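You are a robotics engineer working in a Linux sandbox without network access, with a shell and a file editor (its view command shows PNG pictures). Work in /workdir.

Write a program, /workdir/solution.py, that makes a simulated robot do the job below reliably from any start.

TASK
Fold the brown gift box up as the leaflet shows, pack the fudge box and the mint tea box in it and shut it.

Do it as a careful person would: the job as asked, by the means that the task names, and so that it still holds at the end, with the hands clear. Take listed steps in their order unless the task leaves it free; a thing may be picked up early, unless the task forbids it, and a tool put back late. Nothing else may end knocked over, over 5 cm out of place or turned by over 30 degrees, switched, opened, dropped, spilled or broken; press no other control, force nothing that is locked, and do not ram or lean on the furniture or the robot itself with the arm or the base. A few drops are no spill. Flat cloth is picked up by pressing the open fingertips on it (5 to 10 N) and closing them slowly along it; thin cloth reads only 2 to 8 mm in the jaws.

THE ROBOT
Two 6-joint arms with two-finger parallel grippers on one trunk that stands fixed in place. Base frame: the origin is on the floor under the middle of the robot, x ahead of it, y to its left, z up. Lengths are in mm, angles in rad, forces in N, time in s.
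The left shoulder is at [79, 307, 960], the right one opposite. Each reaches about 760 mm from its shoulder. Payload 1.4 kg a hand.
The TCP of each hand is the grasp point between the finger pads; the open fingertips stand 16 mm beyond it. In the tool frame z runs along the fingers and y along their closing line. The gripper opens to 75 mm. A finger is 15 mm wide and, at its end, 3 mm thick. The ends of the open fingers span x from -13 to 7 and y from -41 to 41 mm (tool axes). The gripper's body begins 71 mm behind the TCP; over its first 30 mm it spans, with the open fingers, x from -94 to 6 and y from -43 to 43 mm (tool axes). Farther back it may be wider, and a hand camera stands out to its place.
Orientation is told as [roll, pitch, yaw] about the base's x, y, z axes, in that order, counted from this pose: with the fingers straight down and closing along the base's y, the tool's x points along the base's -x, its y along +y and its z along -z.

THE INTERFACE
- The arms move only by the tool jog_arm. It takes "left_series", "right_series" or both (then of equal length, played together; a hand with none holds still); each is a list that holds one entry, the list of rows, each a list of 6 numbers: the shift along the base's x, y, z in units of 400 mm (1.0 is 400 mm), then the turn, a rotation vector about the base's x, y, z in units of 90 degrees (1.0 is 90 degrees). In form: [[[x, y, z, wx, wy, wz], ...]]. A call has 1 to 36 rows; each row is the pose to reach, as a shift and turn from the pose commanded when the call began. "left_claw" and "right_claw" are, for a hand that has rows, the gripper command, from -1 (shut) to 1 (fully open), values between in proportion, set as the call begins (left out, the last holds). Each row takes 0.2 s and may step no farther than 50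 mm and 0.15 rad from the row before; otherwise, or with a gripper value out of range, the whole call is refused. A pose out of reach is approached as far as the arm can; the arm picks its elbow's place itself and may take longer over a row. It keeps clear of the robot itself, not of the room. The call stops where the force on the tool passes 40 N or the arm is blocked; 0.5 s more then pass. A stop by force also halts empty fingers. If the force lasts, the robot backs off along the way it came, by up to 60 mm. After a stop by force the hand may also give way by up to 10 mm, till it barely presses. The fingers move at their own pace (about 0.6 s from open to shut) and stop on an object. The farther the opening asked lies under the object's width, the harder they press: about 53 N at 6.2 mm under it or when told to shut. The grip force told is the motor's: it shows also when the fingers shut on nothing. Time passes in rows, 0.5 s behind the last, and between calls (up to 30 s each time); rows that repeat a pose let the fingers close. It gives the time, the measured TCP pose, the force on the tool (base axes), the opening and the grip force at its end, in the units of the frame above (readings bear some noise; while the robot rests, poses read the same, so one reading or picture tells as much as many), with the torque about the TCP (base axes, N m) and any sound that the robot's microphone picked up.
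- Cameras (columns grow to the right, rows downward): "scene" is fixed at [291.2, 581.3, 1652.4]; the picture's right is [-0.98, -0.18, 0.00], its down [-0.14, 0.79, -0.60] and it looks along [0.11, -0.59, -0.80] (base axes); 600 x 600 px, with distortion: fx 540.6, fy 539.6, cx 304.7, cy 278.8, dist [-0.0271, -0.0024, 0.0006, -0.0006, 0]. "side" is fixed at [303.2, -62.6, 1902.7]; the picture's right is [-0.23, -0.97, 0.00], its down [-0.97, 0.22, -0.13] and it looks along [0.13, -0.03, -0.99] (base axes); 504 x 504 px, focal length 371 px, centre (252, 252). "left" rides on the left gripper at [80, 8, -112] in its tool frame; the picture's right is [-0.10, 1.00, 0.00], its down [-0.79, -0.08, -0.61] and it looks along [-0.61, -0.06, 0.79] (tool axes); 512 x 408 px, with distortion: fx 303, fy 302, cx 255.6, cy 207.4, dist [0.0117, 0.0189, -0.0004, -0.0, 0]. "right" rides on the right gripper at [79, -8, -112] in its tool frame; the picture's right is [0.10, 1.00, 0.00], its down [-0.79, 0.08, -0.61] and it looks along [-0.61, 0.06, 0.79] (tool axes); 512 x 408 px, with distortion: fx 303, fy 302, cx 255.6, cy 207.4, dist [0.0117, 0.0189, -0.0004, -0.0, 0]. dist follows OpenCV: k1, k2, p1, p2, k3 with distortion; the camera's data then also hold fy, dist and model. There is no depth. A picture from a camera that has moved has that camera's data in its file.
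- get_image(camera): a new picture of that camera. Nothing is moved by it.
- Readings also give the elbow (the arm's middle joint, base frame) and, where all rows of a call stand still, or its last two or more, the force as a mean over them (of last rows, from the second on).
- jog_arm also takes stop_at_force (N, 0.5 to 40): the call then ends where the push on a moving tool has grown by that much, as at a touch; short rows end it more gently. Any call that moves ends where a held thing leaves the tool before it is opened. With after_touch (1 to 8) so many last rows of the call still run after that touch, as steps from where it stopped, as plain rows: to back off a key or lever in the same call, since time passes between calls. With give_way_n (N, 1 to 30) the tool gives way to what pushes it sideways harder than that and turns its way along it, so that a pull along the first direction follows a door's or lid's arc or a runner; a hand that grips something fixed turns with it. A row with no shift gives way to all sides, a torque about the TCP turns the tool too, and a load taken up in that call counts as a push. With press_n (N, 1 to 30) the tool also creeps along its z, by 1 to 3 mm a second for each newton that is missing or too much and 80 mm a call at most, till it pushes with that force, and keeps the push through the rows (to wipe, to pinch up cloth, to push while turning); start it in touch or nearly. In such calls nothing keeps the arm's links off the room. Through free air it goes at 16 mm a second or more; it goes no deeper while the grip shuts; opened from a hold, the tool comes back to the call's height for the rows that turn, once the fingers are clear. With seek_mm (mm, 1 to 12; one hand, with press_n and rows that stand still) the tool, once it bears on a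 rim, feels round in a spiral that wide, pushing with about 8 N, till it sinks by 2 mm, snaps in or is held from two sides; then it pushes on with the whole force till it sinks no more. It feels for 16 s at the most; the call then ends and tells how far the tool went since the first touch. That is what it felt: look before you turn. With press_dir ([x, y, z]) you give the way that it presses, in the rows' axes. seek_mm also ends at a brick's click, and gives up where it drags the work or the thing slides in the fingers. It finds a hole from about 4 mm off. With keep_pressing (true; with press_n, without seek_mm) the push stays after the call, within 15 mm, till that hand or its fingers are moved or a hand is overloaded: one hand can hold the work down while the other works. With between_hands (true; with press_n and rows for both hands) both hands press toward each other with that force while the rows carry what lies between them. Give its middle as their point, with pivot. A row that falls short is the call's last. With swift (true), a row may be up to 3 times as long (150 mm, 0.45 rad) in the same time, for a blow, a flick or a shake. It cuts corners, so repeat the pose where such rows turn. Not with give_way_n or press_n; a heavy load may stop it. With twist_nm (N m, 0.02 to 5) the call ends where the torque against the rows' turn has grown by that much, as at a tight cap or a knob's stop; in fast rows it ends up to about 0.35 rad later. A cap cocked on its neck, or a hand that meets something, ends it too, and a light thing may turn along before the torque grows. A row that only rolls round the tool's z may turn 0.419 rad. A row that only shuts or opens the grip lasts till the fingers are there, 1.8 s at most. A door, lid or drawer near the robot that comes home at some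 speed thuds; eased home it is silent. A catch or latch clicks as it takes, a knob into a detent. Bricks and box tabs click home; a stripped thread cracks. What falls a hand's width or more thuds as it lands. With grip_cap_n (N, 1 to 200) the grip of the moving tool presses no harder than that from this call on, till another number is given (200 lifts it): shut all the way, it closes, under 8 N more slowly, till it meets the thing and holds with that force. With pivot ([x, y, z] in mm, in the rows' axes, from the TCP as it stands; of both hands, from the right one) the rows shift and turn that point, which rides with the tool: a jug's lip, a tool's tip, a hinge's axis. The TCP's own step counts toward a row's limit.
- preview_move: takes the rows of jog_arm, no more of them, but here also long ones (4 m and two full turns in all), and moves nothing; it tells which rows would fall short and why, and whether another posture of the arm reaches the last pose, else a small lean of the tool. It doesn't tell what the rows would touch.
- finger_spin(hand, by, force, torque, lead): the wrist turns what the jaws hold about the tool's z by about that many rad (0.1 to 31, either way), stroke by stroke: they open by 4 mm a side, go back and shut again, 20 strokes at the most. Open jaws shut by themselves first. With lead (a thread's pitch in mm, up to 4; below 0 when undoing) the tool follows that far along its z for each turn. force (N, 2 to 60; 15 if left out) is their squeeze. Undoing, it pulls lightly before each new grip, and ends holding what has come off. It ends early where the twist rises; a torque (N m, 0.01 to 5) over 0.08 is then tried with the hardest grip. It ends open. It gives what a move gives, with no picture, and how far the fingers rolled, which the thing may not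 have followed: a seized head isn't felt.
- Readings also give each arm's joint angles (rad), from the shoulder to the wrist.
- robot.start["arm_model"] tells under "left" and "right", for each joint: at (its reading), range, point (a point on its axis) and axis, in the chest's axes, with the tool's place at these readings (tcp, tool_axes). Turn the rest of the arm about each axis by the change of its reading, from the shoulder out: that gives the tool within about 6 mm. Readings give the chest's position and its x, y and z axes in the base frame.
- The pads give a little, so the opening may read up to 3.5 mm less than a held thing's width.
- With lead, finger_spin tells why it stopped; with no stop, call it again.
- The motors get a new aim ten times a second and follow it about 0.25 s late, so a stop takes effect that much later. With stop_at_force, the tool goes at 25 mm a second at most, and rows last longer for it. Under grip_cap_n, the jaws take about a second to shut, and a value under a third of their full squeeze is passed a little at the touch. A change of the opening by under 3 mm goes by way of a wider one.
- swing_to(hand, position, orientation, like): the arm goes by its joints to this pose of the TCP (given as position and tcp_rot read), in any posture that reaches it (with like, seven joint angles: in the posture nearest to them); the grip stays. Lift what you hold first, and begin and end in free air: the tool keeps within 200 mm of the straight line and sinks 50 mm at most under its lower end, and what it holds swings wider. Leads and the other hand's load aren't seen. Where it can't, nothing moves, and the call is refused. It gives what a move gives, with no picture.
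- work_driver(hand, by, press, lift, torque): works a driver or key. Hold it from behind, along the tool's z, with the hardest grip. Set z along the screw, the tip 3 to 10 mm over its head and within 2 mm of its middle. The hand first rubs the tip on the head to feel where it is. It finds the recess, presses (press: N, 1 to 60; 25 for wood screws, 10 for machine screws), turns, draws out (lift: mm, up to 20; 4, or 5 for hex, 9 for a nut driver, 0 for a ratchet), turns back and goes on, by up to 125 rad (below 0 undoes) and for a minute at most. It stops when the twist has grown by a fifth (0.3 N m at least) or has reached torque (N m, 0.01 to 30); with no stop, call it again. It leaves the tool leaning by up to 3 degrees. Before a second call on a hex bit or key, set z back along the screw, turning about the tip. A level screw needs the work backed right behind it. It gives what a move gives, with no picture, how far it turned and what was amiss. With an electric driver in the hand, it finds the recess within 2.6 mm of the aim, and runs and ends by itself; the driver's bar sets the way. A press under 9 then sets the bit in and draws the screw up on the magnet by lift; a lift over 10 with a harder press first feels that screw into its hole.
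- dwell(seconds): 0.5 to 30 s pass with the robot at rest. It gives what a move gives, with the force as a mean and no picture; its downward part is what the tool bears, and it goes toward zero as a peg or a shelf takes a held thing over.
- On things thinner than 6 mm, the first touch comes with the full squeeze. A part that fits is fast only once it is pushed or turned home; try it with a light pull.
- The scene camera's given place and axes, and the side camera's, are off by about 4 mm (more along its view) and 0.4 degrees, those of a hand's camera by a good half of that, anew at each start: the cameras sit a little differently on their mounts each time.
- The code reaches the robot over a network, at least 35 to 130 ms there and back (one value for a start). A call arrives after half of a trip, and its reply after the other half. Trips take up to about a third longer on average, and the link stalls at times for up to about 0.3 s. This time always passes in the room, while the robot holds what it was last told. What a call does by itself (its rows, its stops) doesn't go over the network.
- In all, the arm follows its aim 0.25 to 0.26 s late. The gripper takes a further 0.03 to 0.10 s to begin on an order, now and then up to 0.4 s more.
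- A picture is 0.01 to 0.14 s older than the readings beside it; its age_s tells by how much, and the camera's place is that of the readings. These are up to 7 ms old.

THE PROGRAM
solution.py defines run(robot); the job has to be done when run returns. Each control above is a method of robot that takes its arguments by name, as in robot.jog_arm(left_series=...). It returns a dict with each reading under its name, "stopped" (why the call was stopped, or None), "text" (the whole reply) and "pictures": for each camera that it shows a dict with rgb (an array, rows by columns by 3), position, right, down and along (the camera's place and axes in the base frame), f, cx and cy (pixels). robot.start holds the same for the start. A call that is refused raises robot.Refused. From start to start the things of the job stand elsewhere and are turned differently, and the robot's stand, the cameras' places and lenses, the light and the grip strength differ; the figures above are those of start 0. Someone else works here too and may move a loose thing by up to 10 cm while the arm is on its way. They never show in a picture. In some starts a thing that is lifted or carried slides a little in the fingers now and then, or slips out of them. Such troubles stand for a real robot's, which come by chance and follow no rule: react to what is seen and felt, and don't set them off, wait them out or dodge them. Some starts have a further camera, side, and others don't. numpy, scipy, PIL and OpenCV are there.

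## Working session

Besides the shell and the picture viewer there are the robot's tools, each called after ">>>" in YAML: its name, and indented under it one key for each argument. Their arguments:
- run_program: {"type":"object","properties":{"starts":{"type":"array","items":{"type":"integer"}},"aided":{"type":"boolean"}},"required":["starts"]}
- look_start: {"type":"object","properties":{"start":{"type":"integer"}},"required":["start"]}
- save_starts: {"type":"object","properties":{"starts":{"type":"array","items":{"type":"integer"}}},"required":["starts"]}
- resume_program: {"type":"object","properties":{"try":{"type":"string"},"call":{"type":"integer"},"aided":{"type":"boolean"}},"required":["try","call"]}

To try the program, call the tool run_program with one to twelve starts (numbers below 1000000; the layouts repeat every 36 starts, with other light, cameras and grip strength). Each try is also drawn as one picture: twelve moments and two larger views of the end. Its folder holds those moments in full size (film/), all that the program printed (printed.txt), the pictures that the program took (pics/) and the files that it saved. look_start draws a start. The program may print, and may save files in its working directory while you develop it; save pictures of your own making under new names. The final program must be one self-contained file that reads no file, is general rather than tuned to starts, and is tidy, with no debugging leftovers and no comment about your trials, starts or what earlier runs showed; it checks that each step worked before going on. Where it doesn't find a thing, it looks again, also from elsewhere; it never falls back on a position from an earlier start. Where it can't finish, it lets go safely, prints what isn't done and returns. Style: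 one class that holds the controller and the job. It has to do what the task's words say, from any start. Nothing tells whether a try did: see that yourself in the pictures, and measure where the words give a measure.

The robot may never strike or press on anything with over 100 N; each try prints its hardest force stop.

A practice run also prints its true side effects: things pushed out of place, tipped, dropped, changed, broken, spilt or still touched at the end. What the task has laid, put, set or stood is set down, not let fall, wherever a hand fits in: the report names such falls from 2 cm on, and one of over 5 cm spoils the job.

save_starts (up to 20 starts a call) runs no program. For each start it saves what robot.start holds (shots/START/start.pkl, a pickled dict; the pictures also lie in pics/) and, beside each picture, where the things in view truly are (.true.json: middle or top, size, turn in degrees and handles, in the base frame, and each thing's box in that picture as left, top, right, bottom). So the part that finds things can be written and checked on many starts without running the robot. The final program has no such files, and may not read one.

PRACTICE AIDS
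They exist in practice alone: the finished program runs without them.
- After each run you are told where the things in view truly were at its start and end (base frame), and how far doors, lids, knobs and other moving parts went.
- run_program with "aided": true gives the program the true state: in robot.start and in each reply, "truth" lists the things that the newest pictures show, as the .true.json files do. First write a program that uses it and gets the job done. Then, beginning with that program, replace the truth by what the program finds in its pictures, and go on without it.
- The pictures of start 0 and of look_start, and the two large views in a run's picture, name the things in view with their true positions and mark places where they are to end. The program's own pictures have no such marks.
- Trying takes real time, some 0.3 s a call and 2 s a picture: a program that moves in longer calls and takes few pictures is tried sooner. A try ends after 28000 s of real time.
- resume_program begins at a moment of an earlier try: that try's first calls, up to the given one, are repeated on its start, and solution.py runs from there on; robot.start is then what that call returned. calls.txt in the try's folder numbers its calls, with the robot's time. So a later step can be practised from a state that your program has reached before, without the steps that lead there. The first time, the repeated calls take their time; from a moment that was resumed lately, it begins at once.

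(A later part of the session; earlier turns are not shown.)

```bash
cd /workdir; ls; ls src exp tools; wc -l src/*; cat src/a_head.py src/b_arm.py
```

```text
exp
pics
runs
shots
solution.py
src
start0
tools
v
exp:
c1.py
e1.py
e2.py
e3.py
e4.py
e5.py
f1.py
f2.py
f3.py
f4.py
f5.py
lib0.py
lib1.py
p1.py

src:
a_head.py
b_arm.py
c_eye.py
d_prep.py
e_fold.py

tools:
apex.py
build.py
chk.py
col.py
col2.py
common.py
dev.py
devtail.py
fitflat.py
hid.py
jid.py
last.sh
model.py
ov.py
rect.py
sheet.py
show.py
stiff.py
summ.py
t1.py
t2.py
t3.py
tops.py
tops2.py
wr.py
  139 src/a_head.py
  171 src/b_arm.py
  362 src/c_eye.py
   28 src/d_prep.py
  111 src/e_fold.py
  811 total
"""Folds a flat mailer box, packs two small boxes in it and shuts it.

The box's own frame has its origin on the table under the middle of the box's floor, u toward
the lid, v to the left and z up. Lengths are in mm, forces in N, hinge angles in degrees.
"""
from copy import copy
from types import SimpleNamespace

import cv2
import numpy as np
from scipy.ndimage import map_coordinates
from scipy.spatial.transform import Rotation

HANDS = ('left', 'right')
SIDE = {'left': 1, 'right': -1}
OTHER = {'left': 'right', 'right': 'left'}
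TABLE = 740.0
TRUNK = (810.0, 855.0)  # the heights between which the plate under the shoulders lies
FINGERTIP = 16.0
OPEN = 75.0
DOWN = np.array([0.0, 0.0, -1.0])

# The arms: joints in use, their stiffness (N mm / rad), the lag that their friction causes, and
# the play and the share of flex that lie between the motors and the links.
JOINTS = [0, 1, 3, 4, 5, 6]
STIFFNESS = np.array([80e3, 80e3, 80e3, 10e3, 10e3, 10e3])
FRICTION = np.radians([0.4, 1.25, 0.9, 0.8, 0.6, 0.7])
PLAY = np.radians([0.13, 0.02, 0.02, 0.12, 0.12, 0.25])
FLEX = 0.07
# Spread of what the readings hide: joint offsets, sag, tool turn (degrees), tool and base shift.
HIDDEN = np.array([1, 1, 1, 2, 2, 2, 0.1, 1.5, 1.5, 2.5, 2.5, 0.5, 0.6, 0.6, 0.6, 2.5, 2.5, 2.5, 10, 10, 5])
# A finger's outline in the tool frame, from the fingertip: x, thickness, z.
FINGER = np.array([(7, 3, 0), (-8, 3, 0), (-42, 12, -40), (-66, 17, -57), (-94, 22, -66), (-94, 22, -87),
                   (7, 22, -87)], float)
APEX = (5.0, 2.1)  # the corner of a fingertip that its camera sees: x, and y beyond the pad

# Places of the left hand over the table (x, y, height, then out, ahead, yaw as in tool) for the first looks.
SURVEY = [(380, 280, 240, 0, 4, -90), (300, 300, 260, 25, 25, -30), (420, 160, 260, 10, 18, -70)]
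CALIBRATION = [(300, 200, 230, 20, 10, 0), (300, 130, 130, 0, 25, 0), (340, 150, 130, 35, 0, 0),
               (330, 170, 150, 45, 20, 20), (390, 250, 120, 55, 10, 0), (370, 130, 150, 10, 10, 50),
               (430, 170, 140, 10, 10, -45), (380, 210, 110, 25, 0, -90), (400, 150, 170, 0, 0, -110),
               (320, 200, 190, 10, 0, -60)]

CELL = 5.0
MAP_X, MAP_Y = np.meshgrid(np.arange(0, 1050, CELL), np.arange(-700, 700, CELL), indexing='ij')


def vec(*values):
    return np.array(values, float)


def unit(v):
    return np.asarray(v, float) / np.linalg.norm(v)


def expm(w):
    return Rotation.from_rotvec(w).as_matrix()


def logm(matrix):
    return Rotation.from_matrix(matrix).as_rotvec()


def turn(axis, degrees):
    return expm(np.eye(3)['xyz'.index(axis)] * np.radians(degrees))


def cos(degrees):
    return np.cos(np.radians(degrees))


def sin(degrees):
    return np.sin(np.radians(degrees))


def tool(out=0, ahead=0, yaw=0):
    """A left hand's axes: fingers down, turned by yaw, then leaning back and out to its side."""
    return turn('x', -out) @ turn('y', -ahead) @ turn('z', yaw) @ np.diag([-1.0, 1.0, -1.0])


def blank_panels():
    """The blank's panels, parents first: name -> parent, point on the hinge, its axis, outline."""
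    def both(half):
        return half + [(u, -v) for u, v in reversed(half)]

    panels = {
        'floor': (None, (0, 0), (1, 0), both([(-64, 103.3), (64, 103.3)])),
        'front wall': ('floor', (-64, 0), (0, 1),
                       both([(-64, 100), (-128.7, 100), (-128.7, 11), (-121, 8), (-117.7, 1)])),
        'back wall': ('floor', (64, 0), (0, -1), both([(64, 100), (129, 100)])),
        'lid': ('back wall', (129, 0), (0, -1), both([(129, 92), (253.3, 92)])),
        'tuck flap': ('lid', (253.3, 0), (0, -1), both([(253.3, 88), (293, 88), (303, 85.3), (310.3, 78), (313, 68)])),
    }
    ear = [(126, 100), (124, 135), (111, 160), (70, 160), (67, 157), (67, 100)]
    for hand, s in SIDE.items():
        for name, parent, hinge, outline in (
                ('front ear', 'front wall', 99.9, [(-u, v) for u, v in ear]),
                ('back ear', 'back wall', 99.9, ear),
                ('outer wall', 'floor', 103.3, [(-65, 103.3), (-65, 168.3), (65, 168.3), (65, 103.3)]),
                ('wall top', hand + ' outer wall', 168.3, [(-62, 168.3), (-62, 175), (62, 175), (62, 168.3)]),
                ('inner wall', hand + ' wall top', 175,
                 [(-62, 175), (-58, 238), (-46, 238), (-44, 241), (-24, 241), (-22, 238), (22, 238), (24, 241),
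                  (44, 241), (46, 238), (58, 238), (62, 175)]),
                ('lid wing', 'lid', 92.1,
                 [(130, 92), (133, 103), (141, 118), (155, 131), (184, 148), (227, 148), (247, 92)])):
            panels[f'{hand} {name}'] = (parent, (0, s * hinge), (s, 0), [(u, s * v) for u, v in outline])
    return panels


PANELS = blank_panels()
LEAFLET = (420, 193, 275)
ITEMS = {'fudge box': (110, 52, 20), 'mint tea box': (100, 55, 20)}


class GiftBoxPacker:
    """Drives the two arms, reads the cameras and does the job step by step."""

    def __init__(self, robot):
        self.robot = robot
        self.reading = robot.start
        self.fixed = {name: np.zeros(6) for name in robot.start['pictures'] if name not in HANDS}
        self.tones = {}
        self.arms = {}
        for hand in HANDS:
            model, chest = robot.start['arm_model'][hand], np.array(robot.start['chest position'])
            axis = np.array(model['axis'])[JOINTS]
            axes = Rotation.from_matrix(np.array(model['tool_axes']).T).as_matrix()
            self.arms[hand] = SimpleNamespace(
                zero=np.array(model['at'])[JOINTS], limits=np.array(model['range'])[JOINTS],
                point=np.array(model['point'])[JOINTS] + chest, axis=axis / np.linalg.norm(axis, axis=1)[:, None],
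                tip=np.array(model['tcp']) + chest + FINGERTIP * axes[:, 2], axes=axes,
                errors=np.zeros(len(HIDDEN)), doubt=np.diag(HIDDEN ** 2.0), camera_shift=np.zeros(3), lag=np.zeros(6))
            self.forget_command(hand)
        self.box = np.zeros(3)
        self.angles = dict.fromkeys(PANELS, 0.0)
        self.table = None
        self.leaflet = None
        self.items = {}

    # ------------------------------------------------------------------ the arms

    def motors(self, hand):
        return np.array(self.reading[hand + '_joint angles'])[JOINTS]

    def joints(self, hand):
        return self.motors(hand) - self.arms[hand].lag

    def gap(self, hand):
        return self.reading[hand + '_finger_gap']

    def forget_command(self, hand):
        """At the start and after a stop the robot is commanded to where it stands."""
        arm = self.arms[hand]
        axes = Rotation.from_euler('xyz', self.reading[hand + '_tcp_rot']).as_matrix() @ tool()
        arm.sent = np.array(self.reading[hand + '_position']), axes
        arm.aim, arm.heading, arm.side, arm.push = self.joints(hand), np.zeros(6), np.zeros(6), np.zeros(3)

    def chain(self, hand, q):
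        """The fingertip, the tool's axes and the joints' axes and points, as the readings have them."""
        arm = self.arms[hand]
        rotation, shift, axis, point = np.eye(3), np.zeros(3), [], []
        for own_axis, own_point, step in zip(arm.axis, arm.point, expm(arm.axis * (q - arm.zero)[:, None])):
            axis.append(rotation @ own_axis)
            point.append(rotation @ own_point + shift)
            shift = shift + rotation @ (own_point - step @ own_point)
            rotation = rotation @ step
        return rotation @ arm.tip + shift, rotation @ arm.axes, np.array(axis), np.array(point)

    def error_model(self, hand, q):
        """Also the Jacobian, and how each hidden error shifts and turns the fingertip."""
        tip, axes, axis, point = self.chain(hand, q)
        jacobian = np.r_[np.cross(axis, tip - point).T, axis.T]
        load = np.cross(axis, tip + axes @ vec(-44, 0, -126) - point)[:, 2] / 300
        none, degree = np.zeros((3, 3)), np.radians(1)
        effect = np.c_[degree * jacobian, degree * jacobian * load, np.r_[none, degree * axes], np.r_[axes, none],
                       np.r_[np.eye(3), none]]
        return tip, axes, jacobian, effect

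    def true_pose(self, hand, q=None):
        tip, axes, jacobian, effect = self.error_model(hand, self.joints(hand) if q is None else q)
        error = effect @ self.arms[hand].errors
        return tip + error[:3], expm(error[3:]) @ axes, jacobian

    def solve(self, hand, tip, axes, q):
        """Joint angles near q that bring the true fingertip to this pose, or None."""
        scale = vec(300, 300, 300, 1, 1, 1)
        for _ in range(60):
            now, now_axes, jacobian = self.true_pose(hand, q)
            miss = np.r_[tip - now, logm(axes @ now_axes.T)] / scale
            if np.abs(miss).max() < 4e-4:
                limits = self.arms[hand].limits
                return q if min((q - limits[:, 0]).min(), (limits[:, 1] - q).min()) > 0.025 else None
            jacobian = jacobian / scale[:, None]
            step = jacobian.T @ np.linalg.solve(jacobian @ jacobian.T + 1e-4 * np.eye(6), miss)
            q = q + step * min(1, 0.4 / np.abs(step).max())
        return None

    def posture(self, hand, tip, axes):
        """Joint angles for a pose, with the elbow up, whatever the arm's present ones are."""
        arm = self.arms[hand]
        wrist = tip + axes @ vec(-44, 0, -182) - arm.point[0]
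        bearing = np.arctan2(wrist[1], wrist[0]) * np.sign(arm.axis[0, 2])
        for roll in (0, -1.3, 1.3):
            q = self.solve(hand, tip, axes, vec(bearing, 0.6, 1.6, 0.6, 1.57, roll))
            if q is not None:
                return q
        return None

    def move(self, ways, step=30.0, gaps=None, rest=0, **options):
        """Takes each hand along its way: poses of (fingertip, axes, push that it exerts there).

        A hand that holds the box down meanwhile leans against the other hand's sideways push.
        """
        ways = {hand: way if isinstance(way, list) else [way] for hand, way in ways.items()}
        last = {hand: self.true_pose(hand, self.arms[hand].aim)[:2] + (self.arms[hand].push,) for hand in ways}
        paths = {hand: [] for hand in ways}
        for i in range(max(map(len, ways.values()))):
            goal = {hand: way[min(i, len(way) - 1)] for hand, way in ways.items()}
            change = {hand: (goal[hand][0] - tip, logm(goal[hand][1] @ axes.T), goal[hand][2] - push)
                      for hand, (tip, axes, push) in last.items()}
            count = max(int(np.linalg.norm(part) / size + 0.95) for parts in change.values()
                        for part, size in zip(parts, (step, min(0.12, step / 100), 4))) or 1
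            for hand, (tip, axes, push) in last.items():
                shift, spin, more = change[hand]
                for share in np.arange(1, count + 1) / count:
                    q = self.solve(hand, tip + share * shift, expm(share * spin) @ axes,
                                   paths[hand][-1][0] if paths[hand] else self.arms[hand].aim)
                    if q is None:
                        raise RuntimeError(f'the {hand} arm cannot reach {(tip + share * shift).round()}')
                    paths[hand].append((q, push + share * more))
            last = goal
        for hand in list(paths):
            holder = self.arms[OTHER[hand]]
            if OTHER[hand] not in paths and holder.push[2] < -10:
                paths[OTHER[hand]] = [(holder.aim, np.r_[-0.7 * push[:2], holder.push[2]]) for _, push in paths[hand]]
        self.play({hand: path + path[-1:] * rest for hand, path in paths.items()}, gaps, **options)

    def swing(self, goals, gaps=None):
        """Takes each hand to its pose through free air, by its joints."""
        ends = {hand: self.posture(hand, *goal[:2]) for hand, goal in goals.items()}
        for hand, q in ends.items():
            if q is None:
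                raise RuntimeError(f'the {hand} arm cannot reach {goals[hand][0].round()}')
        count = int(max(np.abs(q - self.arms[hand].aim).max() for hand, q in ends.items()) / 0.1) + 2
        shares = (1 - np.cos(np.linspace(0, np.pi, count + 1)[1:])) / 2
        self.play({hand: [(self.arms[hand].aim + share * (q - self.arms[hand].aim), np.zeros(3)) for share in shares]
                   for hand, q in ends.items()}, gaps)

    def grip(self, gaps, rows=3, **options):
        self.play({hand: [(self.arms[hand].aim, self.arms[hand].push)] * rows for hand in gaps}, gaps, **options)

    def renew_command(self):
        """After a stop the commanded poses are unsure: commands both hands, in free air, to where they are."""
        for hand in HANDS:
            self.forget_command(hand)
            self.reading = self.robot.swing_to(
                hand=hand, position=list(self.reading[hand + '_position']),
                orientation=list(self.reading[hand + '_tcp_rot']), like=list(self.reading[hand + '_joint angles']))

    def play(self, paths, gaps=None, **options):
        """Plays joint paths, aiming beyond them by what the joints' friction and the push take away."""
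        count = len(next(iter(paths.values())))
        poses = {hand: [self.arms[hand].sent] * (count + 1) for hand in HANDS}
        for hand, path in paths.items():
            arm, anchor = self.arms[hand], self.joints(hand)
            for i, (q, push) in enumerate(path):
                moves = np.abs(q - anchor) > np.radians(0.12)
                arm.heading = np.where(moves, np.sign(q - anchor), arm.heading / 2)
                anchor, arm.side = np.where(moves, q, anchor), np.where(moves, arm.heading, arm.side)
                give = push @ self.true_pose(hand, q)[2][:3] / STIFFNESS
                arm.lag = arm.side * PLAY + FLEX * give
                tip, axes = self.chain(hand, q + arm.lag + arm.heading * FRICTION + give)[:2]
                poses[hand][i + 1] = tip - FINGERTIP * axes[:, 2], axes
                arm.aim, arm.push = q, push
        rows = {hand: [] for hand in HANDS}
        for i in range(count):
            change = {hand: (way[i + 1][0] - way[i][0], logm(way[i + 1][1] @ way[i][1].T))
                      for hand, way in poses.items()}
            parts = 1 + int(max(max(np.linalg.norm(shift) / 48, np.linalg.norm(spin) / 0.145)
                                for shift, spin in change.values()))
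            for hand, (shift, spin) in change.items():
                rows[hand] += [(poses[hand][i][0] + share * shift, expm(share * spin) @ poses[hand][i][1])
                               for share in np.arange(1, parts + 1) / parts]
        for hand, gap in (gaps or {}).items():
            options[hand + '_claw'] = float(np.clip(2 * gap / OPEN - 1, -1, 1))
        for first in range(0, len(rows['left']), 36):
            for hand, arm in self.arms.items():
                batch = rows[hand][first:first + 36]
                options[hand + '_series'] = [[np.r_[(place - arm.sent[0]) / 400,
                                                    logm(axes @ arm.sent[1].T) / (np.pi / 2)].tolist()
                                              for place, axes in batch]]
                arm.sent = batch[-1]
            self.reading = self.robot.jog_arm(**options)
            if self.reading['stopped'] or 'out of reach' in self.reading['text']:
                for hand in HANDS:
                    self.forget_command(hand)
                raise RuntimeError(f'the arms stopped: {self.reading["stopped"] or "out of reach"}')

    def at(self, hand, tip, axes, push=(0, 0, 0), box=None):
        """A pose that is told in the box's frame for the left hand; the right hand's is its mirror image."""
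        x, y, yaw = self.box if box is None else box
        mirror = np.diag([1.0, SIDE[hand], 1.0])
        frame = turn('z', yaw) @ mirror
        return vec(x, y, TABLE) + frame @ tip, frame @ axes @ mirror, frame @ push

    def place_of(self, hand):
        """Where the fingertip is in the box's frame, told as for the left hand."""
        origin, _, _ = self.at(hand, (0, 0, 0), np.eye(3))
        return turn('z', -self.box[2]) @ (self.true_pose(hand)[0] - origin) * vec(1, SIDE[hand], 1)
```

```bash
cd /workdir; cat src/d_prep.py src/e_fold.py; cat exp/f5.py exp/f1.py tools/devtail.py tools/build.py
```

```text
    # ------------------------------------------------------------------ getting ready

    def hover(self, place, y=0.0):
        """Both hands, open, to this place of the left hand and to its mirror image."""
        self.swing({hand: self.at(hand, place[:3], tool(*place[3:]), box=(0, y, 0)) for hand in HANDS},
                   dict.fromkeys(HANDS, OPEN))

    def calibrate(self):
        """Finds the flat blank and learns from it where the cameras and the fingertips truly are."""
        for place in SURVEY:
            self.hover(place)
            views = [self.look(name) for name in (*HANDS, *self.fixed)]
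            if self.find_blank(views) < 0.55:
                continue
            self.align_fixed(views[2:])
            good, sightings = {hand: [] for hand in HANDS}, {hand: [] for hand in HANDS}
            for spot in CALIBRATION:
                self.hover(spot, 0.6 * self.box[1])
                for view in map(self.look, HANDS):
                    if self.learn_errors(view, sightings[view.name]):
                        good[view.name].append(view)
            for hand in HANDS:
                self.learn_fingertips(hand, good[hand])
            self.hover(place)
            views = [self.look(name) for name in (*HANDS, *self.fixed)]
            self.map_room(views + good['left'][2:] + good['right'][2:])
            return


    # ------------------------------------------------------------------ holding and moving the box

    def touch(self, hand, point, axes, way, push=(0, 0, 0), gap=0.0, box=None):
        """The pose in which the fingers' end, coming along this way, just meets a point."""
        corners = np.array([(x, s * (gap / 2 + 3), 0) for x in (-8, 6) for s in (1, -1)]) @ axes.T
        weights = np.exp(corners @ unit(way) / 1.5)
        return self.at(hand, point - weights @ corners / weights.sum(), axes, push, box)

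    def pad(self, hand, point, axes, finger, push=(0, 0, 0), gap=OPEN):
        """The pose in which the end of one finger's pad is at a point; finger is 1 or -1 along the tool's y."""
        return self.at(hand, point - axes[:, 1] * finger * gap / 2, axes, push)

    def hold(self, hand, spot, axes, force=20.0, above=60):
        """Sets a shut hand on the card from above and leaves it pressing there."""
        def pose(height, push=0.0):
            return self.touch(hand, vec(*spot, height), axes, DOWN, push * DOWN)

        self.move({hand: [pose(above), pose(12)]}, gaps={hand: 0})
        self.move({hand: [pose(3), pose(3, force)]}, step=5)

    def lift(self, hand, height=60):
        """Takes a hand straight up."""
        tip, axes, _ = self.true_pose(hand, self.arms[hand].aim)
        self.move({hand: [(tip, axes, np.zeros(3)), (tip + (0, 0, height), axes, np.zeros(3))]})

    def drag(self, goal, spots, force=7.0, above=60):
        """Slides the box to a new pose under two fingertips; spots are their places in the box's frame."""
        def poses(box, height, push=0.0, pull=np.zeros(3)):
            return {hand: self.touch(hand, (turn('z', box[2]) @ vec(*spot, height) + (*box[:2], 0)) * (1, SIDE[hand], 1),
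                                     tool(15, 12), DOWN, push * DOWN + pull * (1, SIDE[hand], 1), box=np.zeros(3))
                    for hand, spot in zip(HANDS, spots)}

        def ways(*stages):
            return {hand: [stage[hand] for stage in stages] for hand in HANDS}

        self.move(ways(poses(self.box, above), poses(self.box, 12)), gaps=dict.fromkeys(HANDS, 0))
        self.move(ways(poses(self.box, 3), poses(self.box, 3, force)), step=5)
        stages = []
        for before, box in zip(np.linspace(self.box, goal, 7), np.linspace(self.box, goal, 7)[1:]):
            start, stage = poses(before, 3), poses(box, 3, force)
            stages.append({hand: (tip, axes, push + 0.4 * force * (tip - start[hand][0]) / (np.linalg.norm(tip - start[hand][0]) + 1))
                           for hand, (tip, axes, push) in stage.items()})
        self.move(ways(*stages, poses(goal, 3), poses(goal, 15), poses(goal, above)), step=12)
        self.box = np.array(goal, float)

    # ------------------------------------------------------------------ folding

    def lift_edge(self, hand, hinge, axis, edge, axes, finger, angle, push=6.0, above=50):
        """Pushes a pad against the edge of a flat panel and carries that edge up round the hinge."""
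        hinge, edge = vec(*hinge, 1.5), vec(*edge, 1.5)
        outward = unit(np.cross((0, 0, 1), axis))
        outward *= np.sign(outward @ (edge - hinge))

        def pose(degrees, force):
            fold = expm(np.radians(degrees) * np.array(axis))
            point = hinge + fold @ (edge - hinge) + DOWN * (1.5 + min(degrees / 10, 2))
            return self.pad(hand, point, axes, finger, fold @ (-force * outward + (0, 0, 1 + degrees / 30)))

        def beside(height, push=0.0):
            return self.pad(hand, edge + 5 * outward + (0, 0, height - 1.5), axes, finger, push * DOWN)

        self.move({hand: [beside(above), beside(35)]}, gaps={hand: OPEN})
        self.measure(by=hand)
        self.move({hand: [beside(10), beside(5), beside(0), beside(0, 1.5)]}, step=8, rest=1)
        self.trace('down')
        self.move({hand: [self.pad(hand, edge + 1.5 * DOWN, axes, finger, -force * outward) for force in (2, push)]},
                  step=3, rest=2)
        self.trace('edge')
        self.move({hand: [pose(degrees, push) for degrees in np.linspace(0, angle, 9)[1:]]}, step=6)
        self.trace('lifted')
        self.move({hand: [pose(degrees, 2) for degrees in np.linspace(angle, 0.55 * (angle - 13), 4)]}, step=8)
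        tip, axes, _ = pose(0.55 * (angle - 13), 0)[:3]
        self.move({hand: (tip + self.at(hand, (0, 0, 0), axes, 4 * outward)[2], axes, np.zeros(3))})
        self.lift(hand, above)

    def trace(self, tag):
        pass

    def raise_back_wall(self):
        hold = (-28, 22), tool(36, 14, 62)
        self.hold('right', *hold, above=100)
        self.lift_edge('left', (64, 0), (0, -1, 0), (125, 121), tool(0, -5, -90), 1, 58, push=6, above=100)
        self.angles['back wall'] = 22

    def fold_back_wall(self):
        def pose(angle, inward=0.0):
            fold = turn('y', -angle)
            share = np.clip((angle - 50) / 90, 0, 1)
            sink = np.interp(angle, (20, 50, 90), (12, 12, 0))
            force = np.interp(angle, (20, 50, 165), (0, 3.5, 9))
            return self.touch('left', vec(64, 82, 1.5) + fold @ vec(50, 0, -1.5 - sink), tool(57 - 22 * share, 0, -70 * share),
                              fold[:, 2], fold @ vec(-inward, 0, force))

        axes = tool(57)
        self.move({'left': [self.at('left', (116, 200, 100), axes), self.touch('left', vec(116, 172, 3), axes, DOWN)]},
                  gaps={'left': 0})
        self.move({'left': self.touch('left', vec(114, 85, 4), axes, DOWN)}, step=12)
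        self.trace('under')
        for angles in ((30, 40, 50), (60, 70, 80, 90), (100, 110, 120, 128)):
            self.move({'left': [pose(angle, np.clip((angle - 90) / 10, 0, 3)) for angle in angles]}, step=8)
            self.trace(angles[-1])
        tip, axes, _ = self.true_pose('right', self.arms['right'].aim)
        self.move({'right': [(tip, axes, np.zeros(3)), (tip + (0, 0, 12), axes, np.zeros(3)),
                             self.at('right', (-28, 220, 25), tool(36, 14, 62))]})
        self.trace('alone')
        self.move({'left': [pose(angle, 2) for angle in (140, 150, 160, 168)]}, step=6, rest=1)
        self.trace('pressed')
        self.move({'left': [pose(angle)[:2] + (np.zeros(3),) for angle in (150, 130, 110, 90, 70)]}, step=12)
        self.trace('back')
        self.move({'left': self.at('left', (110, 220, 90), tool(45))})
def experiment(g):
    hand = 'left'
    def P(th, press, gap=None):
        edge = vec(64, 121, 1.5) + turn('y', -th) @ vec(61, 0, -1.5)
        foot = vec(54, 121, 3); d = edge - foot
        axes = tool(0, np.degrees(np.arctan2(d[2], d[0])), -90)
        return g.at(hand, foot + axes[:, 1] * (gap or np.linalg.norm(d)) / 2, axes, press * DOWN)
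    for cap, press in ((5, 10), (8, 12), (3, 8)):
        up = lambda z: (P(0, 0, 75)[0] + (0, 0, z), *P(0, 0, 75)[1:])
        g.move({hand: [up(35)]}, gaps={hand: OPEN}, grip_cap_n=200)
        g.measure(by=hand)
        g.move({hand: [up(10), up(5), up(0), P(0, press, 75)]}, step=8, rest=1); g.say('down', [hand]); g.snap(hand)
        g.grip({hand: 0}, rows=6, grip_cap_n=cap); g.say('shut', [hand]); g.snap(hand); print(g.reading['left_gripper_force'])
        g.move({hand: [P(th, press) for th in (2, 5, 8, 12, 16)]}, step=4); g.say('up', [hand]); g.snap(hand)
        if g.robot.truth['back wall']['now'] > 4 and cap == 3:
            g.move({hand: [P(th, press) for th in (25, 35, 45, 55)]}, step=6); g.say('up', [hand]); g.snap(hand)
        g.move({hand: [P(8, press)]}, step=6)
        g.grip({hand: OPEN}, grip_cap_n=200); g.lift(hand, 30)
    g.renew_command(); g.say('renewed'); g.move({hand: [up(50)]}); g.say('after')
def experiment(g):
    g.calibrate()
    g.mark('cal'); print(g.box, g.leaflet, g.table)
    g.drag(vec(320, 35, 22), [turn('z', -g.box[2])[:2, :2] @ (0, s * 110) for s in (1, -1)])
    g.hover(SURVEY[0])
    g.est()
    g.mark('pose1')
    g.raise_back_wall()
    g.measure('back wall', 'left back ear')
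    g.mark('lift1')
    if g.angles['back wall'] < 12: return
    g.fold_back_wall()
    g.snap('scene', 'left', 'right'); g.mark('back')

# ======== development harness
import pickle, base64, traceback, zlib
np.set_printoptions(suppress=True, precision=1, linewidth=200)
class Tap:
    def __init__(s, robot, n=0):
        s.r = robot; s.start = robot.start; s.n = n; s.log = []; s.truth = {}; s.note(robot.start); s.job = None
    def note(s, rep):
        for t in rep.get('truth') or []: s.truth[t['name'].replace('brown gift box ', '')] = t
    def __getattr__(s, name):
        def call(**kw):
            rep = getattr(s.r, name)(**kw); s.n += 1; s.note(rep)
            slim = dict(rep); slim['pictures'] = {k: {a: b for a, b in p.items() if a != 'rgb'} for k, p in (rep.get('pictures') or {}).items()}
            s.log.append((s.n, name, kw, slim, s.job.state() if name == 'get_image' else None))
            if name != 'get_image':
                extra = [l for l in rep['text'].split('\n') if l.strip() and not any(k in l for k in ('time_s', '_position', 'tcp_rot', 'ft_force', '_moment', 'finger_gap', 'gripper_force', 'joint angles', '_elbow', 'joints allow', 'chest ', 'stops so far', 'mean', 'head pan'))]
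                if extra: print(f'   #{s.n} NOTE', str(extra)[:300])
            return rep
        return call
def short(n): return ''.join(w[0].upper() if w in HANDS else w[:2] for w in n.split())
class Dev(GiftBoxPacker):
    marks = {}
    def state(s): return pickle.dumps({k: v for k, v in s.__dict__.items() if k not in ('robot', 'reading', 'views')} | {'reading': {k: v for k, v in s.reading.items() if k not in ('pictures', 'truth', 'arm_model')}})
    def mark(s, name):
        s.marks[name] = (s.robot.n, s.state(), dict(s.robot.truth)); print(f'== {name} call {s.robot.n} t={s.reading["time_s"]:.0f}', s.true())
    def true(s):
        T = s.robot.truth; b = T.get('brown gift box')
        return ' '.join(f"{short(n)}={t['now']:.0f}" for n, t in sorted(T.items()) if 'now' in t and abs(t['now']) > 1.5) + (f" box{[int(x) for x in b['centre']]}{b['yaw'] + 90:.0f}/{b['tilt']}" if b else '')
    def say(s, tag='', hands=HANDS):
        out = []
        for h in hands:
            tip, R, _ = s.true_pose(h); t2, R2, _ = s.true_pose(h, s.arms[h].aim); m = turn('z', -s.box[2]) * vec(1, SIDE[h], 1)[:, None]
            out.append(f"{h[0].upper()}{s.place_of(h).round().astype(int)} e{(m @ (tip - t2)).round().astype(int)} a{np.degrees(np.linalg.norm(logm(R @ R2.T))):.0f} F{(m @ s.reading[h + '_ft_force']).round().astype(int)} g{s.gap(h):.1f}")
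        print(f'#{s.robot.n}', tag, ' '.join(out), '|', s.true())
    def trace(s, tag): s.say(tag)
    def measure(s, *hinges, **kw):
        b = s.box.copy(); sup = GiftBoxPacker.measure(s, *hinges, **kw)
        print(f'#{s.robot.n} EST {sup:.2f} {s.box} d{s.box - b}', ' '.join(f'{short(n)}={s.angles[n]:.0f}' for n in hinges), '|', s.true()); return sup
    est = measure
    def snap(s, *names):
        for n in names: s.robot.get_image(camera=n) if n in HANDS or n in s.fixed else None
def run(robot):
    if RESUME:
        n, st, T = pickle.loads(zlib.decompress(base64.b64decode(RESUME)))
        g = Dev.__new__(Dev); g.__dict__.update(pickle.loads(st)); g.robot = Tap(robot, n); g.robot.truth = T | g.robot.truth
    else:
        g = Dev(Tap(robot))
    g.robot.job = g
    try: experiment(g)
    except Exception: print(traceback.format_exc()[-700:]); g.say('died')
    finally:
        pickle.dump(dict(log=g.robot.log, marks=g.marks, end=g.state()), open('log.pkl', 'wb'))
"""build.py EXPERIMENT [RUN_DIR_PREFIX MARK] -> solution.py (dev)"""
import sys,glob,pickle,zlib,base64
src=''.join(open(f).read() for f in sorted(glob.glob('/workdir/src/[a-y]_*.py')))
res=None
if len(sys.argv)>2:
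    d=sorted(glob.glob(f'/workdir/runs/{sys.argv[2]}*'))[0]
    m=pickle.load(open(d+'/log.pkl','rb'))['marks'][sys.argv[3]]
    res=base64.b64encode(zlib.compress(pickle.dumps(m))).decode(); print('resume',d.split('/')[-1],'call',m[0])
out=src+open('/workdir/tools/devtail.py').read()+f'\nRESUME = {res!r}\n'+open(f'/workdir/exp/{sys.argv[1]}.py').read()
compile(out,'s','exec'); open('/workdir/solution.py','w').write(out)
```

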